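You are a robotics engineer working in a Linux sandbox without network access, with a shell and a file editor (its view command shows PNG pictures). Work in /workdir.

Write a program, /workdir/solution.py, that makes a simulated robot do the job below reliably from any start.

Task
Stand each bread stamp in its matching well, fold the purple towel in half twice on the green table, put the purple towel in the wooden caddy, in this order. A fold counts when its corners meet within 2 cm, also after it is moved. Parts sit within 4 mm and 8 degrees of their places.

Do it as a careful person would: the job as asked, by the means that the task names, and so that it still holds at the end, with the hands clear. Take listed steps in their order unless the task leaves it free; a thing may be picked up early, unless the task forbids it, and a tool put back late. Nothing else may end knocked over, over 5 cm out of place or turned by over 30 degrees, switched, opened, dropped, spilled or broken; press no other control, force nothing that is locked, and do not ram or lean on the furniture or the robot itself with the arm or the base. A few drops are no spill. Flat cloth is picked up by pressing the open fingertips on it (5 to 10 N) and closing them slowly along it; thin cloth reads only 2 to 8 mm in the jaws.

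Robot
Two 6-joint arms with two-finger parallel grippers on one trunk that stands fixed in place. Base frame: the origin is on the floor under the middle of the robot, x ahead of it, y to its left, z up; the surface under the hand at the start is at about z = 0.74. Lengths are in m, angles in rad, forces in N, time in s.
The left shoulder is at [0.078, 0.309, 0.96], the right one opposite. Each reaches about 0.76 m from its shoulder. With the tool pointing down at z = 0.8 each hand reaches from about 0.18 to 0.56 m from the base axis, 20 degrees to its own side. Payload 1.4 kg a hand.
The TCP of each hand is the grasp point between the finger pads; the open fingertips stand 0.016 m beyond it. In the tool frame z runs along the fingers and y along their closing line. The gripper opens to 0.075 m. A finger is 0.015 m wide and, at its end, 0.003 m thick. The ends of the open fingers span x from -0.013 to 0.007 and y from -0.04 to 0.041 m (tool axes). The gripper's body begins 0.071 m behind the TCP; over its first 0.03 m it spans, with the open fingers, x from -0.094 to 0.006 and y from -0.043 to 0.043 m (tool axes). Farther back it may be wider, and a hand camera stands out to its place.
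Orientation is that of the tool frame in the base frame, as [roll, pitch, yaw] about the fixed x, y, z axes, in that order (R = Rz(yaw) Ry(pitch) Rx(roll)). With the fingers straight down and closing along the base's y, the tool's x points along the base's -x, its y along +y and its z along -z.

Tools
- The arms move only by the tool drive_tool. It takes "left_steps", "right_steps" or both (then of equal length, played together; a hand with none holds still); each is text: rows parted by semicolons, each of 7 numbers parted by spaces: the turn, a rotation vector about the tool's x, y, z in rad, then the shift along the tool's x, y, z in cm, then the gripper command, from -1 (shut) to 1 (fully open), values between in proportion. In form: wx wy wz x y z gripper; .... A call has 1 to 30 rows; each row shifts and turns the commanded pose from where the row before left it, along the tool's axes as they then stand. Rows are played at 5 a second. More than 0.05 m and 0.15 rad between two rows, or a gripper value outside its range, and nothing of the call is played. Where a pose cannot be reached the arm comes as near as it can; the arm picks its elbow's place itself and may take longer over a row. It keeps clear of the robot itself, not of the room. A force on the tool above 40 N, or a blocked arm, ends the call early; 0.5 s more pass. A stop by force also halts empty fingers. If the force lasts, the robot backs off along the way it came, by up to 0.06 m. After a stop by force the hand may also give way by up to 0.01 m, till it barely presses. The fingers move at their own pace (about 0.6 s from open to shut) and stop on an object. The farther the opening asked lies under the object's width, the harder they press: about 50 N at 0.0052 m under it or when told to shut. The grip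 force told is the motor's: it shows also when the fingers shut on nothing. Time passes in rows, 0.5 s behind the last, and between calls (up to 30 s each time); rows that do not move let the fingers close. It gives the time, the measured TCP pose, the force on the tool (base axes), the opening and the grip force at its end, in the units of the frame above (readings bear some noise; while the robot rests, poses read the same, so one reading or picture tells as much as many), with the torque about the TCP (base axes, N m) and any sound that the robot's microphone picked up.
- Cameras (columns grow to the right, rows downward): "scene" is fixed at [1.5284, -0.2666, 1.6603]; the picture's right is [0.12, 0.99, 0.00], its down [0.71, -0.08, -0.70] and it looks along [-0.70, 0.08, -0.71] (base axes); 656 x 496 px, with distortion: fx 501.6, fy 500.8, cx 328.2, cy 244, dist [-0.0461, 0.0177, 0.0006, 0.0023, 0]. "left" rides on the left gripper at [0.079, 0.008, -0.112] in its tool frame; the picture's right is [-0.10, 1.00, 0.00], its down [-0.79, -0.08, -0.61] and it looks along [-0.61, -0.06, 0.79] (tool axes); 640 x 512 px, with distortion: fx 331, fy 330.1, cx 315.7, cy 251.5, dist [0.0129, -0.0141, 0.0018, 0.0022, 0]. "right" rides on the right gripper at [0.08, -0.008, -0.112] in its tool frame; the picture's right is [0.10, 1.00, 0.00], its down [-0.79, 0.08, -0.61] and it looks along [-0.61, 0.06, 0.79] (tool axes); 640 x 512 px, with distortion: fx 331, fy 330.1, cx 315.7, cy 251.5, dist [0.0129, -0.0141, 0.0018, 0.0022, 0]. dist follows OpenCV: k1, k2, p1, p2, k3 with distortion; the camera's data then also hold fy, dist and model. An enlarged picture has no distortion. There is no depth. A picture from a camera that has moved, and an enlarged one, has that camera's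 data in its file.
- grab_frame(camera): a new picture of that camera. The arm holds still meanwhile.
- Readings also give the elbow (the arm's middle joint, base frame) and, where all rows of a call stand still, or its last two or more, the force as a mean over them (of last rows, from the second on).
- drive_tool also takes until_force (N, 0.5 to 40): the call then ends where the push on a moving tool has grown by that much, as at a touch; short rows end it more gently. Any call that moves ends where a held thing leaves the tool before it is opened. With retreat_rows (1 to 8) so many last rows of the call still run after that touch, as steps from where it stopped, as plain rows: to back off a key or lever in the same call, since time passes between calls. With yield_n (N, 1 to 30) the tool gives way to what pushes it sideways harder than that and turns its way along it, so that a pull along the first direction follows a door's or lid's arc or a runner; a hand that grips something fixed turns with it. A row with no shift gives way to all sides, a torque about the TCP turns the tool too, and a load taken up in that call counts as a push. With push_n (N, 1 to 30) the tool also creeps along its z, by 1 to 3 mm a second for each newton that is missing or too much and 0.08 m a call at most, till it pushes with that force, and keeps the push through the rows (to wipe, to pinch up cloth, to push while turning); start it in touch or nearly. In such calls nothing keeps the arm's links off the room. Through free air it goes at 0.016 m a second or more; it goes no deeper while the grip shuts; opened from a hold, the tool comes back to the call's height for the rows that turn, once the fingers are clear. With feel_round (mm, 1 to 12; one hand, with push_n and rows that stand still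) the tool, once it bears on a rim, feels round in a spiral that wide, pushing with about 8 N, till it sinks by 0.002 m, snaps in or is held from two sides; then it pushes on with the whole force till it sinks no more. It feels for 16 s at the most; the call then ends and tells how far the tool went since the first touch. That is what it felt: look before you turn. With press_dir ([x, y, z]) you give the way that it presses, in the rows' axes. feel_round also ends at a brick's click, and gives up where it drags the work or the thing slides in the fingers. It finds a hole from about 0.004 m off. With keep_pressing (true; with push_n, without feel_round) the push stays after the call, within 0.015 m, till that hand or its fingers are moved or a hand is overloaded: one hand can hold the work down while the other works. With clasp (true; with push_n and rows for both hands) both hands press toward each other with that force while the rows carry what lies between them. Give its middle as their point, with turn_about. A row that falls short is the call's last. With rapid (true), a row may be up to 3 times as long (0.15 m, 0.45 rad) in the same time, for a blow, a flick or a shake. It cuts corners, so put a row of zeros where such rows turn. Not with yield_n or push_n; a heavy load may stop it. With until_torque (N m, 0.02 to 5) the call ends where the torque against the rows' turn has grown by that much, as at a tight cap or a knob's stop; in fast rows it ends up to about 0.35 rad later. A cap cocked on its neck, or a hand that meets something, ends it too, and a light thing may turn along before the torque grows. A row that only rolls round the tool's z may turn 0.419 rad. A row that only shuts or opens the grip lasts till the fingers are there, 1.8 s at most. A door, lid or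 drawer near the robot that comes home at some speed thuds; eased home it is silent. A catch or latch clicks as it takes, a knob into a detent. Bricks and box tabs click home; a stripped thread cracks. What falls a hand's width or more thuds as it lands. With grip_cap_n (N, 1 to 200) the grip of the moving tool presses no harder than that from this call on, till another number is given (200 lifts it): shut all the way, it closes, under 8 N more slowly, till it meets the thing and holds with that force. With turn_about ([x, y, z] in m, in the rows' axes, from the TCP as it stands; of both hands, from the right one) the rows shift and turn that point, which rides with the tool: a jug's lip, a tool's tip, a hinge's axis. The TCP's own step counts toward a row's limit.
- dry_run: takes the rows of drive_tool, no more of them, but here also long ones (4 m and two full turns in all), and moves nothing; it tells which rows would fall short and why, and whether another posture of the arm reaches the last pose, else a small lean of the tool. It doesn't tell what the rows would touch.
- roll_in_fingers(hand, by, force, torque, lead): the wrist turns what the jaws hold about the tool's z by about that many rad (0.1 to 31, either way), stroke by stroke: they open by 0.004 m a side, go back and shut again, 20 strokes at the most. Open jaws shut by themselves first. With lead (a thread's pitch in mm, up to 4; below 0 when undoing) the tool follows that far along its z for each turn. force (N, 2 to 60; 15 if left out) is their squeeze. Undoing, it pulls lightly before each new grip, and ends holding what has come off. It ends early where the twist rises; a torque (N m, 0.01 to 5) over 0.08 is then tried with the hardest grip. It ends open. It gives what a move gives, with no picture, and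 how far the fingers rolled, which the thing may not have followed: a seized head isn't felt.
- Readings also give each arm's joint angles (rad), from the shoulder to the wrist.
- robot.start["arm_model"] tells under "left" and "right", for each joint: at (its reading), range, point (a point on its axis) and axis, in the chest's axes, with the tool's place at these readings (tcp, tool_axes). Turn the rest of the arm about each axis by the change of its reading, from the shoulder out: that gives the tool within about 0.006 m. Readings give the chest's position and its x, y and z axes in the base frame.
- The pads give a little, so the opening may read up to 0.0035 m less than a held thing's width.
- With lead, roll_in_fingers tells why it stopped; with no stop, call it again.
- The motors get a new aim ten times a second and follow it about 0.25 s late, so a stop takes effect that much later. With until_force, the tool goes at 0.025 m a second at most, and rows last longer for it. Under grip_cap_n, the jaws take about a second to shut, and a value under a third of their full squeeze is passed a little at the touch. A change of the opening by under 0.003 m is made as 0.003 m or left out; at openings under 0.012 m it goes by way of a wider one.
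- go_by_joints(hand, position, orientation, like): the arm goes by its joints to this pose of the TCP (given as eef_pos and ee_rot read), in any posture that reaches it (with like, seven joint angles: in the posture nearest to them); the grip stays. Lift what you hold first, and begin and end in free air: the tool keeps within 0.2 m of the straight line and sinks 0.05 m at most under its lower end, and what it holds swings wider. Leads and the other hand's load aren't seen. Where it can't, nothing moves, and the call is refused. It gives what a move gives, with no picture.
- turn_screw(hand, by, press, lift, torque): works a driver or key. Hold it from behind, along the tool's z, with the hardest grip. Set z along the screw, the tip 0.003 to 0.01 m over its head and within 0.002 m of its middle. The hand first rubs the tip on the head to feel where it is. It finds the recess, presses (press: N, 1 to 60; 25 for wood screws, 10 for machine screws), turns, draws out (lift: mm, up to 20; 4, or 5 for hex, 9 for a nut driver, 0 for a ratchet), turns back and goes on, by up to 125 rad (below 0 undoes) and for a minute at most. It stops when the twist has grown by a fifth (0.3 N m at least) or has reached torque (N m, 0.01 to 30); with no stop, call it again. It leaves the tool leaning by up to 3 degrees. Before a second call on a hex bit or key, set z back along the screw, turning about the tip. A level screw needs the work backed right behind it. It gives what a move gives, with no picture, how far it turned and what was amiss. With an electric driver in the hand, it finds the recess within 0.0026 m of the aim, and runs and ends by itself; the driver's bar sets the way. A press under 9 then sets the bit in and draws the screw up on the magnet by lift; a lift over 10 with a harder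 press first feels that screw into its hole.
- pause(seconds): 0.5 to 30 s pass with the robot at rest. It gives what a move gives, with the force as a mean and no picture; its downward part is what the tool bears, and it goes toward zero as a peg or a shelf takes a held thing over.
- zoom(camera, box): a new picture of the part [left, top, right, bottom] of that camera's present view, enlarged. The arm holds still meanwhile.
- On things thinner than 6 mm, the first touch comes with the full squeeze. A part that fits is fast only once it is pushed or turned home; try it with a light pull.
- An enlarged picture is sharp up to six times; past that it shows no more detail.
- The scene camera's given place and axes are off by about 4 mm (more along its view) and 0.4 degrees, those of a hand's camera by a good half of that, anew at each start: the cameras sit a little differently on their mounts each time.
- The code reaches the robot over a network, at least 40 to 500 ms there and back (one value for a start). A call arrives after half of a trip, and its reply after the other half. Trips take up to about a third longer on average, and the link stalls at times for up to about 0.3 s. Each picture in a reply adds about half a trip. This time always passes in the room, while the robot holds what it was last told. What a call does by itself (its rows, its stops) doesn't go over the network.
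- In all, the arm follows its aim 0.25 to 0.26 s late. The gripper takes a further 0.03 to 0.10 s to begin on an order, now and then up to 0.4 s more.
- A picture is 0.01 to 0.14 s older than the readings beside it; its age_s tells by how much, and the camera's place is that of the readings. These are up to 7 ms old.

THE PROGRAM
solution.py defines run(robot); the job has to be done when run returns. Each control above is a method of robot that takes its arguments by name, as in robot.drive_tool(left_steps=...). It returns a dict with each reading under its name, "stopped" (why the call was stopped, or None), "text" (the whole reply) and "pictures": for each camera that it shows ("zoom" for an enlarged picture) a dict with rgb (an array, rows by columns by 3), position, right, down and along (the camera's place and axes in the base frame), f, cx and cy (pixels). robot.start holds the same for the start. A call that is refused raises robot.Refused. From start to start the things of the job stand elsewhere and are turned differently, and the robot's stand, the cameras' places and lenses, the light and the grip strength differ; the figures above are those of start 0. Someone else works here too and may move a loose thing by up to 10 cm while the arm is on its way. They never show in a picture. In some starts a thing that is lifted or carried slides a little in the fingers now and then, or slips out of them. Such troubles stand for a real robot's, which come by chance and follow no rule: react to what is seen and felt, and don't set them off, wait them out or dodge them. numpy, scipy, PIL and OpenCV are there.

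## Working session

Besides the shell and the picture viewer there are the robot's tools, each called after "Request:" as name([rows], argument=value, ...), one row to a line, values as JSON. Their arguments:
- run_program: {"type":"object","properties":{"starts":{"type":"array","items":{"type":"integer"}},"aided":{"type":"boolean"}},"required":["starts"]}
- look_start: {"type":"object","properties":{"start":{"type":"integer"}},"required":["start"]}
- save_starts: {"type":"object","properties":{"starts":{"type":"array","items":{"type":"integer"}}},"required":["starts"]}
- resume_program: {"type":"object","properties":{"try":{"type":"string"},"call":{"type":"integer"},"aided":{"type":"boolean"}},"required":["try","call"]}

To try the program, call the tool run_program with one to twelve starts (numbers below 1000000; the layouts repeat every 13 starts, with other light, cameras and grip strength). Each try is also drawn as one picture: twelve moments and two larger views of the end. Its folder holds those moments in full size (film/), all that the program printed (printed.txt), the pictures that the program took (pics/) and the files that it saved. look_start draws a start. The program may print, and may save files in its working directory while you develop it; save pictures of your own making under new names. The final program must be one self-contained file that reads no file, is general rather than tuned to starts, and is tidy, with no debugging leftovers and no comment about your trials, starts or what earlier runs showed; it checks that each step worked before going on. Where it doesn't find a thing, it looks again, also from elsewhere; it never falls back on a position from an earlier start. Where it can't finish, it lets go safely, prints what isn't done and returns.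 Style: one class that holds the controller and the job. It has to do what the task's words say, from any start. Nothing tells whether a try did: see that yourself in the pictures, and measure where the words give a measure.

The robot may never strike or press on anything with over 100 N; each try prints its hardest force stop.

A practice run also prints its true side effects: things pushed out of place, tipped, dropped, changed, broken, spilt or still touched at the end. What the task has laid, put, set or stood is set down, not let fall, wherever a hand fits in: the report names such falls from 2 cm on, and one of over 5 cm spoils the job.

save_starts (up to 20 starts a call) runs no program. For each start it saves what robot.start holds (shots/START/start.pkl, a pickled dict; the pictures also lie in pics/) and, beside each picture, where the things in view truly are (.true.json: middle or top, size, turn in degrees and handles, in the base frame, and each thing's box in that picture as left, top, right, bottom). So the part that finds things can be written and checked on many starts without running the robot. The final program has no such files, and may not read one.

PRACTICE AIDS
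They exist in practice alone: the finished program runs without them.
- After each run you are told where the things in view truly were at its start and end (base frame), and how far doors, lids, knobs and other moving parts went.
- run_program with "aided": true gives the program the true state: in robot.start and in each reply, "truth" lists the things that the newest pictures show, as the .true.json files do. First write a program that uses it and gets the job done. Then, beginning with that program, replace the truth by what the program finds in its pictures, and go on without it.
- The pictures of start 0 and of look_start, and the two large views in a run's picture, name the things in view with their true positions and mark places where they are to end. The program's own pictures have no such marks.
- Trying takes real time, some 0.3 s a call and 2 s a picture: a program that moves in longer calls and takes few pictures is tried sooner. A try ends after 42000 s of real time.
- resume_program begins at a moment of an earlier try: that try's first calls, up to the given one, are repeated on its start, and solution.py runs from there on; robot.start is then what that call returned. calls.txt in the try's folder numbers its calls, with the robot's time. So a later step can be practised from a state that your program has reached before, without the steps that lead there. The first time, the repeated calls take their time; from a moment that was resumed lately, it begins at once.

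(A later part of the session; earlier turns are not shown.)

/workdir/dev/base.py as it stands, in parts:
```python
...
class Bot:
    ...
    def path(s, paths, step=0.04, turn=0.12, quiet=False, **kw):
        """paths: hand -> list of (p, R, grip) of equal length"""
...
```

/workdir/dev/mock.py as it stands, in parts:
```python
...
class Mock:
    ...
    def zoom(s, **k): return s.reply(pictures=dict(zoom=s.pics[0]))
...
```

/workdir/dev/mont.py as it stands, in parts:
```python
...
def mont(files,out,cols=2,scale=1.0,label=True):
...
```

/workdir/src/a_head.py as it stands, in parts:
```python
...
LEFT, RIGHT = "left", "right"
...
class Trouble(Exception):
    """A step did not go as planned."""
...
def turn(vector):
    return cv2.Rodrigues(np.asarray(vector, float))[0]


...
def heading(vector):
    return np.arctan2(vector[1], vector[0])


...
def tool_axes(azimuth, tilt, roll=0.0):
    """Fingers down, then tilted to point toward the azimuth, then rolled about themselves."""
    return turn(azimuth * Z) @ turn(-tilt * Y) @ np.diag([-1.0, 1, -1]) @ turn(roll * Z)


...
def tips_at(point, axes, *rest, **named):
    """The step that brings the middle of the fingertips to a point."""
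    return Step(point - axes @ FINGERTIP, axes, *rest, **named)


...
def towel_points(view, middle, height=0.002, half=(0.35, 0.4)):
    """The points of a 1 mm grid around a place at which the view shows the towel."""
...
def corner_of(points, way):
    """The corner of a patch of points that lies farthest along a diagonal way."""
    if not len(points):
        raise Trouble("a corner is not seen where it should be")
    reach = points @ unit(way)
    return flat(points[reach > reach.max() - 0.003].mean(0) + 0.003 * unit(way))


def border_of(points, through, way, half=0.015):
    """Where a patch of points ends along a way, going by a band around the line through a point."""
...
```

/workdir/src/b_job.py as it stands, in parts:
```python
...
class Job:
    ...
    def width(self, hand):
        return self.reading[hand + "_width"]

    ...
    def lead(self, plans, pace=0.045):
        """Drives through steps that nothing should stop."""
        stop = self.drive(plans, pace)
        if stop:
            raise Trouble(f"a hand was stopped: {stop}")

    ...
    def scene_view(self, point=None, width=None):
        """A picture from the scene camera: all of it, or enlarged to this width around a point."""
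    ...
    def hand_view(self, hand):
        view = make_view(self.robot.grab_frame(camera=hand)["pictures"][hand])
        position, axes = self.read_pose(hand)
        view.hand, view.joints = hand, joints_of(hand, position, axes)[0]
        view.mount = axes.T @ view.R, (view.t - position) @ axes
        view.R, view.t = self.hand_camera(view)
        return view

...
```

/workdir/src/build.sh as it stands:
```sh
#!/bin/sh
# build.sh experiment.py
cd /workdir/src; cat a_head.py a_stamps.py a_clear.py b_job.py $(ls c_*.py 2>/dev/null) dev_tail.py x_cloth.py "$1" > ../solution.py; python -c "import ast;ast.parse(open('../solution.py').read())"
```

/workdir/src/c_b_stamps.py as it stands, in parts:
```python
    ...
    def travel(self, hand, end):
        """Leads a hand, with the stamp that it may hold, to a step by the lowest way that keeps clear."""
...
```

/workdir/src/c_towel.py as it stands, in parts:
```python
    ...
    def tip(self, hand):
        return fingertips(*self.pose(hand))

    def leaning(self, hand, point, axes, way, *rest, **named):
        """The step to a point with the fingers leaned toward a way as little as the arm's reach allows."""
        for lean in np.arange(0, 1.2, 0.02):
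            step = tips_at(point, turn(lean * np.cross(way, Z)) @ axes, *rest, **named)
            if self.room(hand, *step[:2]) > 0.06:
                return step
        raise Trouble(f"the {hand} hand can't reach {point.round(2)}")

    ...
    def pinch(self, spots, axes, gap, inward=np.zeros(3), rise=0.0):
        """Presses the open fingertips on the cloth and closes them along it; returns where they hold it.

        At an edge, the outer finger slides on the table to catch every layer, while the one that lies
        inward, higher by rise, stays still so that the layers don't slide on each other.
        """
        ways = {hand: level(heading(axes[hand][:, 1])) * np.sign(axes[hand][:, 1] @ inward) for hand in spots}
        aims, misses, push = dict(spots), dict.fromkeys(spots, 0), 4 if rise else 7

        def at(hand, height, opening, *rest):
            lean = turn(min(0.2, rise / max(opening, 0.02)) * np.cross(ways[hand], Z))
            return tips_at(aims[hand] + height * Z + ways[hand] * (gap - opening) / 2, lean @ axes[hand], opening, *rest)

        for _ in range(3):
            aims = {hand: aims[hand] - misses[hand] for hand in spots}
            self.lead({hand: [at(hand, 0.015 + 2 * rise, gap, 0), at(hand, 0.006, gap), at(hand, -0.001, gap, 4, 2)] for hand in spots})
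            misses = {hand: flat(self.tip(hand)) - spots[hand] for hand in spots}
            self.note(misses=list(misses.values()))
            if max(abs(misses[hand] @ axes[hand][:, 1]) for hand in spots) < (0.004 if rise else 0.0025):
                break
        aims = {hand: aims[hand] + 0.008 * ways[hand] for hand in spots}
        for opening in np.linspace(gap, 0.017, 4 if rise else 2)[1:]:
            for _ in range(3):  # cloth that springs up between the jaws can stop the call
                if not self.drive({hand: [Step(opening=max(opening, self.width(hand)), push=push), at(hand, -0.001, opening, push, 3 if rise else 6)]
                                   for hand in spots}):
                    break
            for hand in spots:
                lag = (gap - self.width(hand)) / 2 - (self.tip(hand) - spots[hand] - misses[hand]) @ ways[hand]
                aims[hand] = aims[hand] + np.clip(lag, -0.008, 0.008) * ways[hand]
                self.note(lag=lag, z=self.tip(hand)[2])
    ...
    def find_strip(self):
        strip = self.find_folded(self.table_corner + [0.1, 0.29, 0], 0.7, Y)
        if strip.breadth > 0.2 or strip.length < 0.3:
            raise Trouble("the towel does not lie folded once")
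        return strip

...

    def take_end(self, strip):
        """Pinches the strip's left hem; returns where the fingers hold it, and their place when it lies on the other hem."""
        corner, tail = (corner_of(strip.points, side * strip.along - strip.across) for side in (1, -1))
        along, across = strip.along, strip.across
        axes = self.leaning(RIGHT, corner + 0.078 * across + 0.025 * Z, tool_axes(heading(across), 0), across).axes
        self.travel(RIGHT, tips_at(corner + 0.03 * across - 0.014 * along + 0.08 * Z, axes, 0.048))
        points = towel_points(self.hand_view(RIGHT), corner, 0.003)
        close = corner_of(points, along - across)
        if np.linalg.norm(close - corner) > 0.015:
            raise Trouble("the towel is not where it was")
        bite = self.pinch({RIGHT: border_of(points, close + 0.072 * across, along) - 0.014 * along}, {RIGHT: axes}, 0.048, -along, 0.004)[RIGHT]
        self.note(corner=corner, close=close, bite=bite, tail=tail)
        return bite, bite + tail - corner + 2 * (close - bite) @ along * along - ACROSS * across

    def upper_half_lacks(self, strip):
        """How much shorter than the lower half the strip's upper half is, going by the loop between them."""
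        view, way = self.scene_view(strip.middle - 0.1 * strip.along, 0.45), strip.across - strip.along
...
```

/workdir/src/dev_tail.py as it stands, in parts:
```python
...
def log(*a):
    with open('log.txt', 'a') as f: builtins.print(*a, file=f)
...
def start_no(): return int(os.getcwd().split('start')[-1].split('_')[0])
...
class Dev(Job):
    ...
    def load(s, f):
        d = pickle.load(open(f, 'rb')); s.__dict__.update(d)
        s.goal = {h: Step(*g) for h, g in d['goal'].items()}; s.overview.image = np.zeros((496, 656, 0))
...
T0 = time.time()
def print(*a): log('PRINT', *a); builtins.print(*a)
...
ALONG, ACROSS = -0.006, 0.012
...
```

```bash
cd /workdir; ls runs | tail -30; ls runs/087_start1 | head -80 | tr '\n' ' '; for d in runs/08[4-9]* runs/09*; do echo "== $d"; grep ' off \[\|misses\|lag' $d/log.txt | sed 's/  */ /g; s/ note //' | cut -c1-150 | head -14 | tail -9; done
```

```text
073_start10
073_start5
074_start5
075_start5
076_start0
077_start0
078_start0
079_start0
080_start0
081_start0
082_start0
083_start0
084_start0
085_start0
086_start0
087_start1
087_start3
088_start1
089_start1
090_start1
090_start3
091_start1
092_start3
092_start6
092_start9
093_start3
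093_start6
093_start9
094_start9
095_start9
002_scene.view 003_scene.view 004_right.view 005_state.pkl 006_right.view 007_state.pkl 008_right.view 009_state.pkl 010_right.view 011_state.pkl 012_left.view 013_state.pkl 014_left.view 015_state.pkl 016_left.view 017_state.pkl 018_left.view 019_state.pkl 020_scene.view 020_state.pkl 021_scene.view 022_state.pkl 023_left.view 024_right.view 025_state.pkl 026_state.pkl 027_state.pkl 028_state.pkl 029_state.pkl 030_state.pkl 031_state.pkl 032_scene.view 032_state.pkl 033_scene.view 033_state.pkl 034_state.pkl 035_state.pkl 036_state.pkl 037_scene.view 037_state.pkl 038_state.pkl 039_right.view 040_state.pkl 041_state.pkl 042_state.pkl 043_state.pkl 044_state.pkl 045_state.pkl 046_state.pkl 047_state.pkl 048_state.pkl 049_scene.view 049_state.pkl 050_scene.view 050_state.pkl 051_state.pkl 052_state.pkl 053_state.pkl 054_scene.view 054_state.pkl 055_state.pkl 056_left.view 057_state.pkl 058_state.pkl 059_state.pkl 060_state.pkl 061_state.pkl 062_state.pkl 063_scene.view 064_state.pkl 065_scene.view 066_state.pkl 067_scene.view calls.txt film film.png log.txt pics printed.txt solution.py == runs/084_start0
#8 misses [[0.0009 0.0016 0. ]]
#9 lag -0.002 z 0.74
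#10 lag -0.0016 z 0.7399
#11 lag 0.0059 z 0.74
#14 lag [ 0.0001 -0.0018 0. ] z 0.7756
== runs/085_start0
#4 misses [[-0.0016 -0.0012 0. ]]
#5 lag 0.0067 z 0.7401
#6 lag 0.0055 z 0.741
#7 lag -0.0286 z 0.7636
== runs/086_start0
== runs/087_start1
#28 off [[-0.0022 -0.0004 0. ]
#40 misses [[-0.0008 0.0006 0. ]]
#41 lag 0.0036 z 0.7391
#42 lag 0.0028 z 0.739
#43 lag -0.0027 z 0.7398
#44 off [[ 0.0036 -0.0059 0. ]] w [0.0036] grip [35.3]
#57 misses [[-0.0023 0.0024 0. ]]
#58 lag 0.0044 z 0.7434
#59 lag 0.0058 z 0.7426
== runs/087_start3
CAL off [ 0.0003 -0.0011 0. ] yaw 0.0005199495344604005 corner [ 0.3183 -0.4831 0.74 ] chi 0.25 83 [ 0 -1 1 19 -21 17 4 3 -1 -1 1 1 0 1 1] [ 0 0 0 -20
#29 misses [[ 0.0003 -0.0007 0. ]
#30 lag 0.0122 z 0.7421
#30 lag 0.012 z 0.7403
#31 off [[ 0.0004 -0.0007 0. ]
== runs/088_start1
== runs/089_start1
#4 misses [[-0.0018 0. 0. ]]
#5 lag 0.0056 z 0.7405
#6 lag 0.0038 z 0.7402
#7 lag -0.0031 z 0.7404
#8 off [[ 0.0043 -0.0049 0. ]] w [0.0034] grip [34.4]
== runs/090_start1
#28 off [[-0.0001 -0.0001 0. ]
#36 misses [[-0.001 0.0006 0. ]]
#37 lag 0.0043 z 0.7404
#38 lag 0.0041 z 0.7401
#39 lag -0.0008 z 0.7408
#40 off [[ 0.003 -0.0057 0. ]] w [0.0029] grip [34.]
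#55 misses [[-0.0009 0.0009 0. ]]
#56 lag 0.0077 z 0.743
#57 lag 0.0039 z 0.743
== runs/090_start3
CAL off [ 0.0003 -0.0015 0. ] yaw 0.000465125112896836 corner [ 0.3183 -0.4835 0.74 ] chi 0.18 83 [ 0 -1 1 19 -21 18 4 3 -1 -1 1 1 0 1 1] [ 0 0 0 -19 
#29 misses [[ 0.0014 0.0023 0. ]
#30 lag 0.012 z 0.7416
#30 lag 0.0117 z 0.74
#31 off [[ 0.0012 -0.0029 0. ]
== runs/091_start1
== runs/092_start3
CAL off [ 0.0003 -0.001 0. ] yaw 0.0020221380547271526 corner [ 0.3183 -0.483 0.74 ] chi 0.26 83 [ 0 -1 2 18 -20 19 4 3 -1 -1 1 1 0 1 1] [ 0 0 0 -20 -
#29 misses [[-0.0023 0.0029 0. ]
#30 misses [[ 0.001 -0.0025 0. ]
#31 lag 0.012 z 0.7429
#31 lag 0.0117 z 0.7391
#32 off [[-0.0001 -0.0005 0. ]
== runs/092_start6
#32 off [[-0.0015 -0.0004 0. ]
#40 misses [[-0.0032 0.0007 0. ]]
#41 lag 0.0043 z 0.7397
#42 lag 0.003 z 0.7395
#43 lag -0.0003 z 0.7399
#44 off [[ 0.0046 -0.0065 0. ]] w [0.0029] grip [34.7]
#62 misses [[0.0003 0.0003 0. ]]
#63 lag 0.0076 z 0.745
#64 lag 0.0065 z 0.7449
== runs/092_start9
#32 off [[-0.0036 0.0003 0. ]
#40 misses [[-0.0005 -0. 0. ]]
#41 lag 0.005 z 0.7394
#42 lag -0.0038 z 0.7399
#43 lag 0.0007 z 0.7401
#44 off [[ 0.0038 -0.0012 0. ]] w [0.0027] grip [35.5]
#64 misses [[0.0007 0.0008 0. ]]
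#65 lag 0.0073 z 0.7437
#66 lag 0.0068 z 0.7432
== runs/093_start3
CAL off [ 0.0003 -0.0011 0. ] yaw 5.819900079126176e-05 corner [ 0.3183 -0.4831 0.74 ] chi 0.2 83 [ 0 -1 1 19 -21 18 4 3 -1 -1 1 1 0 1 1] [ 0 0 0 -20 
#29 misses [[-0.0008 0.0004 0. ]
#31 off [[ 0.0002 0.0006 0. ]
== runs/093_start6
#32 off [[-0.0021 -0.0012 0. ]
#40 misses [[-0.0019 0.0007 0. ]]
#41 lag 0.0047 z 0.7399
#42 lag 0.0043 z 0.7397
#43 lag -0.0005 z 0.7402
#44 off [[ 0.004 -0.0083 0. ]] w [0.003] grip [35.]
#63 misses [[-0.0004 -0.0017 0. ]]
#64 lag 0.0068 z 0.7448
#65 lag 0.0091 z 0.7444
== runs/093_start9
#32 off [[-0.0026 -0.0012 0. ]
#40 misses [[-0.0008 0.0021 0. ]]
#41 lag 0.0042 z 0.7388
#42 lag 0.0022 z 0.7395
#43 lag 0.0006 z 0.7394
#44 off [[ 0.0044 -0.0051 0. ]] w [0.0027] grip [36.]
#66 misses [[0.0007 0.0022 0. ]]
#67 lag 0.0059 z 0.7438
#68 lag 0.0014 z 0.7435
== runs/094_start9
== runs/095_start9
#5 misses [[0.0006 0.0014 0. ]]
#7 lag 0.0051 z 0.7395
#9 lag 0.0009 z 0.7398
#11 lag -0.0013 z 0.7398
#13 off [[ 0.0028 -0.0044 0. ]] w [0.0023] grip [35.5]
```

```bash
cd /workdir; ex() { sed -n '/    def pinch/,/    def slide/p; /    def take_end/,/    def upper_half_lacks\|    def fold_across/p' $1; }; ex runs/089_start1/solution.py > /tmp/a.txt; ex runs/090_start1/solution.py > /tmp/b.txt; diff /tmp/a.txt /tmp/b.txt; echo ------; ex runs/087_start1/solution.py > /tmp/c.txt; diff /tmp/c.txt /tmp/a.txt; echo; for d in runs/087_start1 runs/089_start1 runs/090_start1 runs/092_start9 runs/092_start6 runs/093_start6 runs/093_start9; do echo == $d; grep 'corner .* close\|TOWEL seen' $d/log.txt | sed 's/  */ /g' | cut -c1-220 | awk '!s[substr($0,16)]++' | head -5; done
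```

```text
------

== runs/087_start1
TOWEL seen #32 [[0.292, 0.012, 0.741], [0.284, 0.007, 0.743], [0.285, -0.453, 0.743], [0.283, -0.445, 0.741]] 1-0, 2-3 [-8 -5 2] [ 2 -8 2] top 0.756 open 0.52
TOWEL seen #37 [[0.303, -0.127, 0.741], [0.295, -0.133, 0.744], [0.301, -0.547, 0.688], [0.301, -0.541, 0.69]] 1-0, 2-3 [-8 -6 3] [ 0 -6 -2] top 0.756 open 0.47
 note #44 corner [ 0.2979 -0.1345 0.74 ] close [ 0.2979 -0.1322 0.74 ] bite [ 0.3733 -0.1798 0.74 ] tail [ 0.304 -0.5942 0.74 ] end [ 0.3603 -0.5545 0.74 ]
TOWEL seen #49 at [ 0.309 -0.53 0.642] loop,closed,up [-22 -11 23] [-20 -18 16] [-8 5 -3] max 34 top 0.762 open 0.18
TOWEL seen #54 at [ 0.45 -0.241 0.741] loop,closed,up [ 22 -21 2] [ 16 -23 0] [-1 -1 2] max 30 top 0.761 open 0.28
== runs/089_start1
TOWEL seen #1 [[0.292, 0.012, 0.741], [0.284, 0.007, 0.743], [0.285, -0.453, 0.743], [0.283, -0.445, 0.741]] 1-0, 2-3 [-8 -5 2] [ 2 -8 2] top 0.756 open 0.52
 note #8 corner [0.2857 0.0047 0.74 ] close [0.2879 0.0083 0.74 ] bite [ 0.3625 -0.0401 0.74 ] tail [ 0.2867 -0.455 0.74 ] end [ 0.3633 -0.4148 0.74 ]
TOWEL seen #20 at [ 0.284 -0.536 0.693] loop,closed,up [ -9 21 -18] [ -9 11 -22] [-5 0 -2] max 29 top 0.763 open 0.22
== runs/090_start1
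TOWEL seen #32 [[0.294, 0.014, 0.741], [0.286, 0.008, 0.744], [0.288, -0.451, 0.743], [0.286, -0.444, 0.741]] 1-0, 2-3 [-8 -6 3] [ 2 -7 2] top 0.756 open 0.52
 note #40 corner [0.2882 0.0051 0.74 ] close [0.2904 0.0099 0.74 ] bite [ 0.3644 -0.038 0.74 ] tail [ 0.2891 -0.4535 0.74 ] end [ 0.3532 -0.3945 0.74 ]
TOWEL seen #47 at [ 0.286 -0.535 0.678] loop,closed,up [-30 14 25] [-20 -3 26] [-5 0 -2] max 42 top 0.769 open 0.22
TOWEL seen #52 at [ 0.436 -0.243 0.741] loop,closed,up [12 9 5] [15 -6 3] [-2 0 2] max 18 top 0.768 open 0.27
TOWEL seen #72 at [0.576 0.063 0.749] loop,closed,up [4 9 5] [14 -3 3] [-3 2 2] max 17 top 0.781 open 0.26
== runs/092_start9
TOWEL seen #36 [[0.338, 0.003, 0.741], [0.329, -0.005, 0.743], [0.349, -0.461, 0.743], [0.347, -0.455, 0.741]] 1-0, 2-3 [-9 -8 2] [ 2 -6 2] top 0.756 open 0.53
 note #44 corner [ 0.3308 -0.0058 0.74 ] close [ 0.3308 -0.0021 0.74 ] bite [ 0.4079 -0.042 0.74 ] tail [ 0.3507 -0.4633 0.74 ]
TOWEL seen #52 at [ 0.352 -0.532 0.676] loop,closed,up [-33 29 25] [-25 8 4] [-8 0 0] max 50 top 0.775 open 0.23
TOWEL seen #57 at [ 0.492 -0.247 0.741] loop,closed,up [ 9 28 5] [-4 7 3] [-1 1 2] max 29 top 0.778 open 0.28
TOWEL seen #61 at [ 0.471 -0.248 0.741] loop,closed,up [ 8 28 5] [-5 9 3] [-3 2 2] max 30 top 0.778 open 0.28
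== runs/092_start6
TOWEL seen #36 [[0.292, -0.037, 0.741], [0.284, -0.043, 0.743], [0.288, -0.503, 0.743], [0.287, -0.497, 0.741]] 1-0, 2-3 [-8 -6 2] [ 1 -6 2] top 0.756 open 0.52
 note #44 corner [ 0.2833 -0.0432 0.74 ] close [ 0.2871 -0.0419 0.74 ] bite [ 0.3605 -0.091 0.74 ] tail [ 0.2872 -0.5029 0.74 ]
TOWEL seen #54 at [ 0.3 -0.58 0.644] loop,closed,up [-25 17 32] [-19 3 26] [-5 1 -2] max 44 top 0.767 open 0.19
TOWEL seen #59 at [ 0.434 -0.296 0.741] loop,closed,up [28 8 5] [23 1 3] [-1 0 2] max 31 top 0.767 open 0.29
TOWEL seen #79 at [0.575 0.008 0.765] loop,closed,up [17 7 -5] [18 0 -1] [-5 2 0] max 23 top 0.781 open 0.27
== runs/093_start6
TOWEL seen #36 [[0.311, -0.034, 0.741], [0.323, -0.038, 0.744], [0.293, -0.495, 0.743], [0.298, -0.493, 0.741]] 1-0, 2-3 [12 -4 3] [-5 -2 2] top 0.757 open 0.52
 note #44 corner [ 0.3127 -0.0336 0.74 ] close [ 0.309 -0.0342 0.74 ] bite [ 0.3802 -0.0908 0.74 ] tail [ 0.2931 -0.4956 0.74 ]
TOWEL seen #55 at [ 0.289 -0.585 0.692] loop,closed,up [-17 1 -4] [-10 2 -15] [-4 -5 1] max 18 top 0.761 open 0.22
TOWEL seen #60 at [ 0.425 -0.275 0.741] loop,closed,up [-10 -4 6] [-20 0 0] [ 0 -5 2] max 21 top 0.764 open 0.27
TOWEL seen #80 at [0.54 0.001 0.782] loop,closed,up [-16 2 6] [-23 1 0] [-1 1 2] max 23 top 0.788 open 0.25
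== runs/093_start9
TOWEL seen #36 [[0.34, 0.004, 0.741], [0.361, 0.003, 0.743], [0.353, -0.454, 0.743], [0.352, -0.454, 0.741]] 1-0, 2-3 [21 -1 2] [1 0 2] top 0.757 open 0.51
 note #44 corner [0.345 0.0009 0.74 ] close [0.3396 0.0022 0.74 ] bite [ 0.4168 -0.0461 0.74 ] tail [ 0.3542 -0.4566 0.74 ]
TOWEL seen #54 at [ 0.359 -0.538 0.692] loop,closed,up [-13 4 2] [-13 16 -13] [-6 0 3] max 24 top 0.762 open 0.24
TOWEL seen #59 at [ 0.483 -0.232 0.741] loop,closed,up [-7 3 4] [-20 13 0] [1 1 2] max 24 top 0.762 open 0.27
TOWEL seen #63 at [ 0.469 -0.241 0.741] loop,closed,up [-8 3 4] [-20 13 0] [1 1 2] max 25 top 0.762 open 0.28
```

```bash
cd /workdir; ls runs/095_start9/pics runs/089_start1/pics; cat runs/095_start9/printed.txt | head -30; cat dev/mont.py; python - <<'E'
import json
d=json.load(open('shots/0/pics/000_scene.true.json')) if __import__('os').path.exists('shots/0/pics/000_scene.true.json') else None
print(json.dumps([t for t in (d['things'] if isinstance(d,dict) else d) if 'towel' in t['name']],indent=0)[:1500])
E
```

```text
runs/089_start1/pics:
044_zoom.json
044_zoom.png
047_right.json
047_right.png
057_zoom.json
057_zoom.png
059_zoom.json
059_zoom.png
062_zoom.json
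062_zoom.png
064_zoom.json
064_zoom.png
068_zoom.json
068_zoom.png
069_zoom.json
069_zoom.png

runs/095_start9/pics:
048_zoom.json
048_zoom.png
051_right.json
051_right.png
053_zoom.json
053_zoom.png
055_zoom.json
055_zoom.png
058_zoom.json
058_zoom.png
060_zoom.json
060_zoom.png
062_zoom.json
062_zoom.png
065_zoom.json
065_zoom.png
066_zoom.json
066_zoom.png
import sys,cv2,numpy as np,os
def mont(files,out,cols=2,scale=1.0,label=True):
    ims=[]
    for f in files:
        im=cv2.imread(f) if isinstance(f,str) else f.copy()
        if scale!=1: im=cv2.resize(im,None,fx=scale,fy=scale,interpolation=cv2.INTER_AREA if scale<1 else cv2.INTER_CUBIC)
        if label and isinstance(f,str): cv2.putText(im,os.path.basename(f)[:-4],(4,14),0,0.45,(0,255,255),1)
        ims.append(im)
    H=max(i.shape[0] for i in ims);W=max(i.shape[1] for i in ims)
    rows=(len(ims)+cols-1)//cols
    M=np.zeros((rows*H,cols*W,3),np.uint8)
    for k,im in enumerate(ims):
        M[k//cols*H:k//cols*H+im.shape[0],k%cols*W:k%cols*W+im.shape[1]]=im
    cv2.imwrite(out,M)
if __name__=='__main__':
    mont(sys.argv[4:],'/workdir/v/'+sys.argv[1]+'.png',int(sys.argv[2]),float(sys.argv[3]))
[
{
"name": "purple towel",
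"centre": [
0.459,
-0.414,
0.74
],
"corners": [
[
0.262,
-0.606,
0.741
],
[
0.573,
-0.655,
0.715
],
[
0.664,
-0.215,
0.741
],
[
0.353,
-0.155,
0.742
]
],
"top_z": 0.744,
"own_corners": [
[
0.664,
-0.215,
0.741
],
[
0.353,
-0.155,
0.742
],
[
0.262,
-0.606,
0.741
],
[
0.573,
-0.655,
0.715
]
],
"lies_open": 1.0,
"box": [
136,
174,
317,
260
]
}
]
```

```bash
cd /workdir; cat runs/092_start9/calls.txt | sed -n '34,62p' | cut -c1-100; ls runs/092_start9/pics | grep png | tr '\n' ' '; ls -l --time-style=full-iso runs/092_start9/*state.pkl | awk '{print $7, $9}' | sed 's/\.[0-9]* runs.*\// /' | tr '\n' ' '
```

```text
34 71.5 s drive_tool
35 76.0 s drive_tool
36 76.1 s zoom
37 76.4 s zoom
38 80.8 s drive_tool
39 80.9 s grab_frame
40 82.7 s drive_tool
41 84.2 s drive_tool
42 86.1 s drive_tool
43 87.5 s drive_tool
44 89.5 s drive_tool
45 95.3 s drive_tool
46 95.4 s zoom
47 97.0 s drive_tool
48 97.1 s zoom
49 100.6 s drive_tool
50 102.8 s drive_tool
51 105.4 s drive_tool
52 105.5 s zoom
53 105.9 s zoom
54 109.3 s drive_tool
55 114.6 s drive_tool
56 118.8 s drive_tool
57 118.9 s zoom
58 123.6 s drive_tool
59 126.6 s drive_tool
60 130.8 s drive_tool
61 131.0 s zoom
62 137.0 s drive_tool
000_left.png 000_right.png 000_scene.png 002_scene.png 003_zoom.png 004_right.png 007_right.png 009_right.png 012_right.png 015_left.png 017_left.png 020_left.png 022_left.png 025_scene.png 026_zoom.png 031_zoom.png 034_left.png 035_right.png 046_zoom.png 047_zoom.png 049_right.png 059_zoom.png 061_zoom.png 066_zoom.png 067_zoom.png 073_zoom.png 078_zoom.png 081_left.png 089_zoom.png 091_zoom.png 093_zoom.png 095_zoom.png 098_zoom.png 101_zoom.png 106_zoom.png 20:52:23 005_state.pkl 20:52:33 007_state.pkl 20:52:44 009_state.pkl 20:53:00 011_state.pkl 20:53:10 013_state.pkl 20:53:21 015_state.pkl 20:53:34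 017_state.pkl 20:53:46 019_state.pkl 20:53:51 020_state.pkl 20:54:03 022_state.pkl 20:54:40 023_state.pkl 20:54:55 024_state.pkl 20:55:10 026_state.pkl 20:55:27 029_state.pkl 20:55:50 030_state.pkl 20:56:23 031_state.pkl 20:56:52 032_state.pkl 20:57:37 033_state.pkl 20:58:06 034_state.pkl 20:58:14 035_state.pkl 20:58:16 036_state.pkl 20:58:17 037_state.pkl 20:58:26 038_state.pkl 20:58:32 040_state.pkl 20:58:37 041_state.pkl 20:58:50 042_state.pkl 20:59:01 043_state.pkl 20:59:16 044_state.pkl 21:00:13 045_state.pkl 21:00:39 047_state.pkl 21:01:13 049_state.pkl 21:01:31 050_state.pkl 21:01:36 051_state.pkl 21:01:38 052_state.pkl 21:01:40 053_state.pkl 21:01:47 054_state.pkl 21:02:53 055_state.pkl 21:03:04 056_state.pkl 21:03:07 057_state.pkl 21:03:21 058_state.pkl 21:03:54 059_state.pkl 21:04:06 060_state.pkl 21:04:08 061_state.pkl 21:04:25 062_state.pkl 21:04:45 064_state.pkl 21:05:06 065_state.pkl 21:05:28 066_state.pkl 21:05:46 067_state.pkl 21:06:05 068_state.pkl 21:06:23 069_state.pkl 21:06:43 071_state.pkl 21:06:57 073_state.pkl 21:07:12 075_state.pkl 21:07:45 077_state.pkl 21:08:14 079_state.pkl 21:08:22 080_state.pkl 21:08:24 081_state.pkl 21:08:32 082_state.pkl 21:09:10 083_state.pkl 21:09:20 084_state.pkl 21:09:22 085_state.pkl 
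```

```bash
cd /workdir/runs; python ../dev/mont.py a 3 0.8 092_start9/pics/049_right.png 092_start9/pics/059_zoom.png 092_start9/pics/061_zoom.png 092_start9/pics/066_zoom.png 092_start9/pics/073_zoom.png 092_start9/pics/081_left.png
```

```text
(no output)
```

View /workdir/v/a.png

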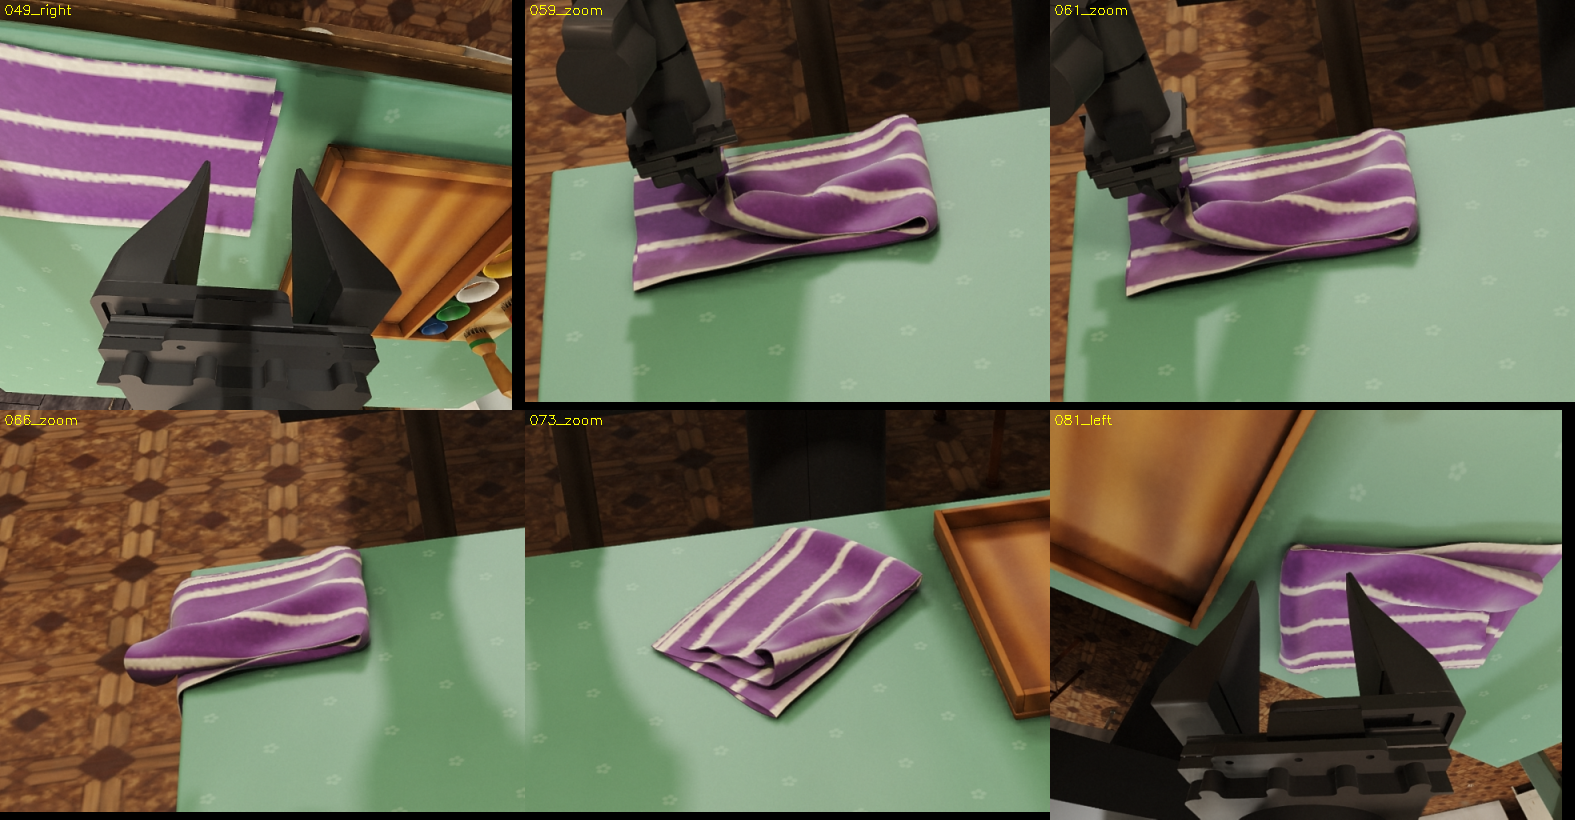

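```bash
cd /workdir/src; mv e6[3-5].py e6[7-9].py e7[01].py ../old/ 2>/dev/null
python - <<'E'
import re
s=open('c_towel.py').read()
old=s[s.index("    def take_end"):s.index("    def upper_half_lacks")]
new='''    def take_end(self, strip):
        """Pinches the strip's left hem; returns where the fingers hold it, and their place when it lies on the other hem."""
        corner, tail = (corner_of(strip.points, side * strip.along - strip.across) for side in (1, -1))
        along, across = strip.along, strip.across
        inside = P['gap'] / 2 - P['out']
        axes = self.leaning(RIGHT, corner + (P['at'] + 0.006) * across + 0.025 * Z, tool_axes(heading(across), 0), across).axes
        self.travel(RIGHT, tips_at(corner + 0.03 * across - inside * along + 0.08 * Z, axes, P['gap']))
        points = towel_points(self.hand_view(RIGHT), corner, 0.003)
        close = corner_of(points, along - across)
        if np.linalg.norm(close - corner) > 0.015:
            raise Trouble("the towel is not where it was")
        bite = self.pinch({RIGHT: border_of(points, close + P['at'] * across, along) - inside * along}, {RIGHT: axes}, P['gap'], -along, P['rise'])[RIGHT]
        self.note(corner=corner, close=close, bite=bite, tail=tail)
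        return bite, bite + tail - corner + 2 * (close - bite) @ along * along - ACROSS * across

'''
s=s.replace(old,new)
s=s.replace("push = dict(spots), dict.fromkeys(spots, 0), 4 if rise else 7","push = dict(spots), dict.fromkeys(spots, 0), P['push'] if rise else 7")
s=s.replace("np.linspace(gap, 0.017, 4 if rise else 2)[1:]","np.linspace(gap, 0.017, P['stages'] + 1 if rise else 2)[1:]")
open('c_towel.py','w').write(s)
E
cat >> dev_tail.py <<'E'
P = dict(gap=0.048, out=0.01, at=0.072, rise=0.004, push=4, stages=3)
def next_trial():
    import json
    L = open('/workdir/trials.txt').read().strip().split('\n')
    open('/workdir/trials.txt', 'w').write('\n'.join(L[1:]) + '\n')
    P.update(eval('dict(' + L[0] + ')')); log('TRIAL', L[0])
def resumed(robot):
    j = Dev(robot); n = start_no()
    j.load('/workdir/runs/' + open('/workdir/points.txt').read().split('\n%d ' % n)[1].split()[0] + '_state.pkl')
    return j
E
cat > e72.py <<'E'
def run(robot):
    j = resumed(robot); next_trial(); strip = j.find_strip()
    bite, end = j.take_end(strip); log('RES w', j.width(RIGHT), 'bite', bite)
    j.robot.zoom(camera='right', box=[150, 110, 480, 374])
    along, across, span = strip.along, strip.across, (bite - end) @ strip.along
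    def laid(back, height, lean, *rest, **named):
        return j.leaning(RIGHT, end + back * along + height * Z, turn(lean * across) @ tool_axes(heading(across), 0.1), X, *rest, **named)
    j.lead({RIGHT: [laid(span, 0.02, 0, push=0, rows=2), laid(span - 0.05, 0.08, 0), laid(span - 0.14, 0.14, 0.1)]}, 0.025)
    j.scene_view(j.tip(RIGHT) - 0.04 * Z, 0.4); C = np.array(j.robot.truth['purple towel']['own_corners'])
    log('RES up w', j.width(RIGHT), ((C[:2] - j.tip(RIGHT)) * 1000).round(), 'real', round(time.time() - T0))
E
printf '\n9 092_start9/035\n1 087_start1/031\n6 092_start6/035\n' > ../points.txt
cat > ../trials.txt <<'E'
gap=0.075, out=0.01, stages=4
gap=0.062, out=0.01, stages=4
gap=0.075, out=-0.008, stages=4, rise=0.001
E
sh build.sh e72.py
```

```text
(no output)
```

Request:
resume_program(try="092_start9", call=35, aided=true)

```text
start 9: the program ran to its end; ended at 94 s after 12 calls; force stops 0; side effects: bc towel is still touched; picture: runs/096_start9/film.png
truly, at the start (base frame, m): wooden caddy middle [0.52, 0.19, 0.755], turned 90.0 degrees; smallest bread stamp middle [0.471, 0.505, 0.754], turned -179.0 degrees; small bread stamp middle [0.665, 0.386, 0.796], turned -93.0 degrees; medium bread stamp middle [0.406, 0.4, 0.796], turned 90.0 degrees; large bread stamp middle [0.482, 0.37, 0.796], turned 176.0 degrees; largest bread stamp middle [0.574, 0.397, 0.796], turned -87.0 degrees; purple towel middle [0.511, -0.349, 0.738], its own corners [[0.709, -0.145, 0.741], [0.397, -0.094, 0.742], [0.321, -0.546, 0.73], [0.633, -0.539, 0.675]], 96% lying open; green table top [0.72, 0.07, 0.74], turned 90.0 degrees; wooden caddy top [0.52, 0.154, 0.748], turned 90.0 degrees; stamp board middle [0.54, 0.4, 0.745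], turned 90.0 degrees
truly, at the end (base frame, m): wooden caddy middle [0.52, 0.19, 0.755], turned 90.0 degrees; smallest bread stamp middle [0.471, 0.505, 0.754], turned -179.0 degrees; small bread stamp middle [0.665, 0.386, 0.796], turned -93.0 degrees; medium bread stamp middle [0.406, 0.4, 0.796], turned 90.0 degrees; large bread stamp middle [0.482, 0.37, 0.796], turned 176.0 degrees; largest bread stamp middle [0.574, 0.397, 0.796], turned -87.0 degrees; purple towel middle [0.415, -0.289, 0.779], its own corners [[0.385, -0.177, 0.875], [0.393, -0.175, 0.873], [0.35, -0.476, 0.743], [0.348, -0.471, 0.741]], 34% lying open; green table top [0.72, 0.07, 0.74], turned 90.0 degrees; wooden caddy top [0.52, 0.154, 0.748], turned 90.0 degrees; stamp board middle [0.54, 0.4, 0.745], turned 90.0 degrees
```

Request:
resume_program(try="092_start9", call=35, aided=true)

```text
start 9: the program ran to its end; ended at 95 s after 12 calls; force stops 0; side effects: bc towel is still touched; picture: runs/097_start9/film.png
truly, at the start (base frame, m): wooden caddy middle [0.52, 0.19, 0.755], turned 90.0 degrees; smallest bread stamp middle [0.471, 0.505, 0.754], turned -179.0 degrees; small bread stamp middle [0.665, 0.386, 0.796], turned -93.0 degrees; medium bread stamp middle [0.406, 0.4, 0.796], turned 90.0 degrees; large bread stamp middle [0.482, 0.37, 0.796], turned 176.0 degrees; largest bread stamp middle [0.574, 0.397, 0.796], turned -87.0 degrees; purple towel middle [0.511, -0.349, 0.738], its own corners [[0.709, -0.145, 0.741], [0.397, -0.094, 0.742], [0.321, -0.546, 0.73], [0.633, -0.539, 0.675]], 96% lying open; green table top [0.72, 0.07, 0.74], turned 90.0 degrees; wooden caddy top [0.52, 0.154, 0.748], turned 90.0 degrees; stamp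 board middle [0.54, 0.4, 0.745], turned 90.0 degrees
truly, at the end (base frame, m): wooden caddy middle [0.52, 0.19, 0.755], turned 90.0 degrees; smallest bread stamp middle [0.471, 0.505, 0.754], turned -179.0 degrees; small bread stamp middle [0.665, 0.386, 0.796], turned -93.0 degrees; medium bread stamp middle [0.406, 0.4, 0.796], turned 90.0 degrees; large bread stamp middle [0.482, 0.37, 0.796], turned 176.0 degrees; largest bread stamp middle [0.574, 0.397, 0.796], turned -87.0 degrees; purple towel middle [0.416, -0.275, 0.775], its own corners [[0.377, -0.156, 0.877], [0.369, -0.155, 0.88], [0.349, -0.464, 0.743], [0.347, -0.458, 0.741]], 34% lying open; green table top [0.72, 0.07, 0.74], turned 90.0 degrees; wooden caddy top [0.52, 0.154, 0.748], turned 90.0 degrees; stamp board middle [0.54, 0.4, 0.745], turned 90.0 degrees
```

Request:
resume_program(try="092_start9", call=35, aided=true)

```text
start 9: the program ran to its end; ended at 94 s after 12 calls; force stops 0; side effects: bc towel is still touched; picture: runs/098_start9/film.png
truly, at the start (base frame, m): wooden caddy middle [0.52, 0.19, 0.755], turned 90.0 degrees; smallest bread stamp middle [0.471, 0.505, 0.754], turned -179.0 degrees; small bread stamp middle [0.665, 0.386, 0.796], turned -93.0 degrees; medium bread stamp middle [0.406, 0.4, 0.796], turned 90.0 degrees; large bread stamp middle [0.482, 0.37, 0.796], turned 176.0 degrees; largest bread stamp middle [0.574, 0.397, 0.796], turned -87.0 degrees; purple towel middle [0.511, -0.349, 0.738], its own corners [[0.709, -0.145, 0.741], [0.397, -0.094, 0.742], [0.321, -0.546, 0.73], [0.633, -0.539, 0.675]], 96% lying open; green table top [0.72, 0.07, 0.74], turned 90.0 degrees; wooden caddy top [0.52, 0.154, 0.748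], turned 90.0 degrees; stamp board middle [0.54, 0.4, 0.745], turned 90.0 degrees
truly, at the end (base frame, m): wooden caddy middle [0.52, 0.19, 0.755], turned 90.0 degrees; smallest bread stamp middle [0.471, 0.505, 0.754], turned -179.0 degrees; small bread stamp middle [0.665, 0.386, 0.796], turned -93.0 degrees; medium bread stamp middle [0.406, 0.4, 0.796], turned 90.0 degrees; large bread stamp middle [0.482, 0.37, 0.796], turned 176.0 degrees; largest bread stamp middle [0.574, 0.397, 0.796], turned -87.0 degrees; purple towel middle [0.414, -0.287, 0.782], its own corners [[0.336, -0.214, 0.841], [0.336, -0.209, 0.864], [0.349, -0.464, 0.743], [0.347, -0.458, 0.741]], 31% lying open; green table top [0.72, 0.07, 0.74], turned 90.0 degrees; wooden caddy top [0.52, 0.154, 0.748], turned 90.0 degrees; stamp board middle [0.54, 0.4, 0.745], turned 90.0 degrees
```

```bash
cd /workdir; cat > src/res.sh <<'E'
#!/bin/sh
# results of last N trials + montage of their last K pictures
cd /workdir; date; F=""; for d in $(ls -dtr runs/* | tail -${1:-1}); do echo "== $d $(grep TRIAL $d/log.txt)"; grep 'RES\|PRINT\|TEXT' $d/log.txt | tr -d '\n' | sed 's/  */ /g; s/RES/\n/g; s/$/\n/' | cut -c1-200; grep -A30 Traceback $d/printed.txt | grep -v '\^\|~~' | cut -c1-160 | tail -3; F="$F $(ls $d/pics/*.png | tail -${2:-2})"; done
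python dev/mont.py a ${3:-4} ${4:-0.6} $F
E
sh src/res.sh 3 2 2 0.7; grep -h -A1 'RES up' runs/09[678]*/log.txt
```

```text
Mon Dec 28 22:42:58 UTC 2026
== runs/096_start9 TRIAL gap=0.075, out=0.01, stages=4

 w 0.0035 bite [ 0.4097 -0.078 0.74 ]
 up w 0.0035 [[-19. 43. -1.]
== runs/097_start9 TRIAL gap=0.062, out=0.01, stages=4

 w 0.0051 bite [ 0.4095 -0.0567 0.74 ]
 up w 0.0047 [[-28. 45. 1.]
== runs/098_start9 TRIAL gap=0.075, out=-0.008, stages=4, rise=0.001

 w 0.0109 bite [ 0.408 -0.0893 0.74 ]
 up w 0.0105 [[-65. 17. -35.]
RES up w 0.0035 [[-19.  43.  -1.]
 [-11.  46.  -3.]] real 170
--
RES up w 0.0047 [[-28.  45.   1.]
 [-36.  46.   4.]] real 182
--
RES up w 0.0105 [[-65.  17. -35.]
 [-65.  22. -13.]] real 213
```

View /workdir/v/a.png

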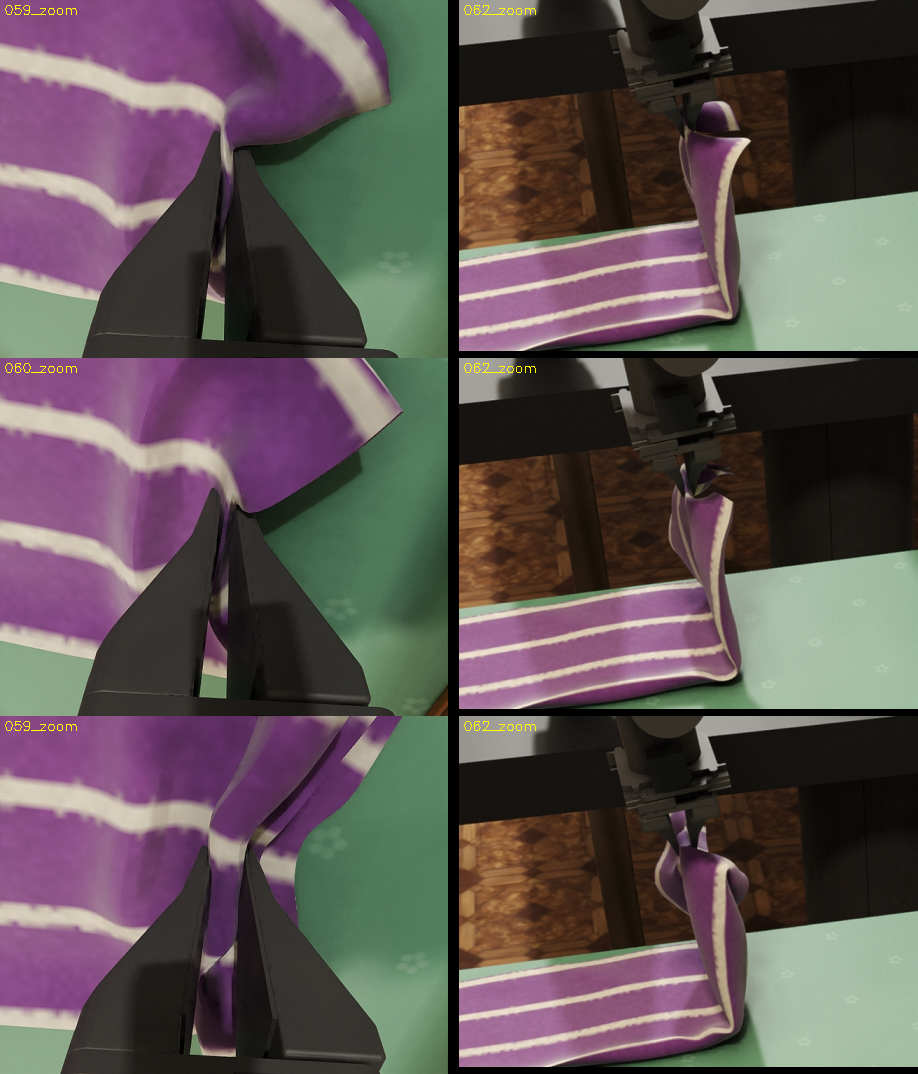

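```bash
cd /workdir; sed -i 's/((C\[:2\] - j.tip(RIGHT)) \* 1000).round(), /*((C[:2] - j.tip(RIGHT)) * 1000).round(), /' src/e72.py; cat > trials.txt <<'E'
gap=0.03, out=0.01, stages=1
gap=0.036, out=0.01, stages=1
gap=0.036, out=-0.006, stages=1, rise=0.0005
E
sh src/build.sh e72.py
```

```text
(no output)
```

Request:
resume_program(try="092_start9", call=35, aided=true)

```text
start 9: the program ran to its end; ended at 89 s after 9 calls; force stops 0; side effects: bc towel is still touched; picture: runs/099_start9/film.png
truly, at the start (base frame, m): wooden caddy middle [0.52, 0.19, 0.755], turned 90.0 degrees; smallest bread stamp middle [0.471, 0.505, 0.754], turned -179.0 degrees; small bread stamp middle [0.665, 0.386, 0.796], turned -93.0 degrees; medium bread stamp middle [0.406, 0.4, 0.796], turned 90.0 degrees; large bread stamp middle [0.482, 0.37, 0.796], turned 176.0 degrees; largest bread stamp middle [0.574, 0.397, 0.796], turned -87.0 degrees; purple towel middle [0.511, -0.349, 0.738], its own corners [[0.709, -0.145, 0.741], [0.397, -0.094, 0.742], [0.321, -0.546, 0.73], [0.633, -0.539, 0.675]], 96% lying open; green table top [0.72, 0.07, 0.74], turned 90.0 degrees; wooden caddy top [0.52, 0.154, 0.748], turned 90.0 degrees; stamp board middle [0.54, 0.4, 0.745], turned 90.0 degrees
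truly, at the end (base frame, m): wooden caddy middle [0.52, 0.19, 0.755], turned 90.0 degrees; smallest bread stamp middle [0.471, 0.505, 0.754], turned -179.0 degrees; small bread stamp middle [0.665, 0.386, 0.796], turned -93.0 degrees; medium bread stamp middle [0.406, 0.4, 0.796], turned 90.0 degrees; large bread stamp middle [0.482, 0.37, 0.796], turned 176.0 degrees; largest bread stamp middle [0.574, 0.397, 0.796], turned -87.0 degrees; purple towel middle [0.408, -0.248, 0.756], its own corners [[0.322, -0.018, 0.758], [0.337, -0.145, 0.883], [0.349, -0.458, 0.743], [0.347, -0.452, 0.741]], 45% lying open; green table top [0.72, 0.07, 0.74], turned 90.0 degrees; wooden caddy top [0.52, 0.154, 0.748], turned 90.0 degrees; stamp board middle [0.54, 0.4, 0.745], turned 90.0 degrees
```

Request:
resume_program(try="092_start9", call=35, aided=true)

```text
start 9: the program ran to its end; ended at 89 s after 9 calls; force stops 0; side effects: bc towel is still touched; picture: runs/100_start9/film.png
truly, at the start (base frame, m): wooden caddy middle [0.52, 0.19, 0.755], turned 90.0 degrees; smallest bread stamp middle [0.471, 0.505, 0.754], turned -179.0 degrees; small bread stamp middle [0.665, 0.386, 0.796], turned -93.0 degrees; medium bread stamp middle [0.406, 0.4, 0.796], turned 90.0 degrees; large bread stamp middle [0.482, 0.37, 0.796], turned 176.0 degrees; largest bread stamp middle [0.574, 0.397, 0.796], turned -87.0 degrees; purple towel middle [0.511, -0.349, 0.738], its own corners [[0.709, -0.145, 0.741], [0.397, -0.094, 0.742], [0.321, -0.546, 0.73], [0.633, -0.539, 0.675]], 96% lying open; green table top [0.72, 0.07, 0.74], turned 90.0 degrees; wooden caddy top [0.52, 0.154, 0.748], turned 90.0 degrees; stamp board middle [0.54,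 0.4, 0.745], turned 90.0 degrees
truly, at the end (base frame, m): wooden caddy middle [0.52, 0.19, 0.755], turned 90.0 degrees; smallest bread stamp middle [0.471, 0.505, 0.754], turned -179.0 degrees; small bread stamp middle [0.665, 0.386, 0.796], turned -93.0 degrees; medium bread stamp middle [0.406, 0.4, 0.796], turned 90.0 degrees; large bread stamp middle [0.482, 0.37, 0.796], turned 176.0 degrees; largest bread stamp middle [0.574, 0.397, 0.796], turned -87.0 degrees; purple towel middle [0.414, -0.259, 0.769], its own corners [[0.349, -0.152, 0.881], [0.34, -0.15, 0.882], [0.348, -0.457, 0.743], [0.347, -0.452, 0.741]], 37% lying open; green table top [0.72, 0.07, 0.74], turned 90.0 degrees; wooden caddy top [0.52, 0.154, 0.748], turned 90.0 degrees; stamp board middle [0.54, 0.4, 0.745], turned 90.0 degrees
```

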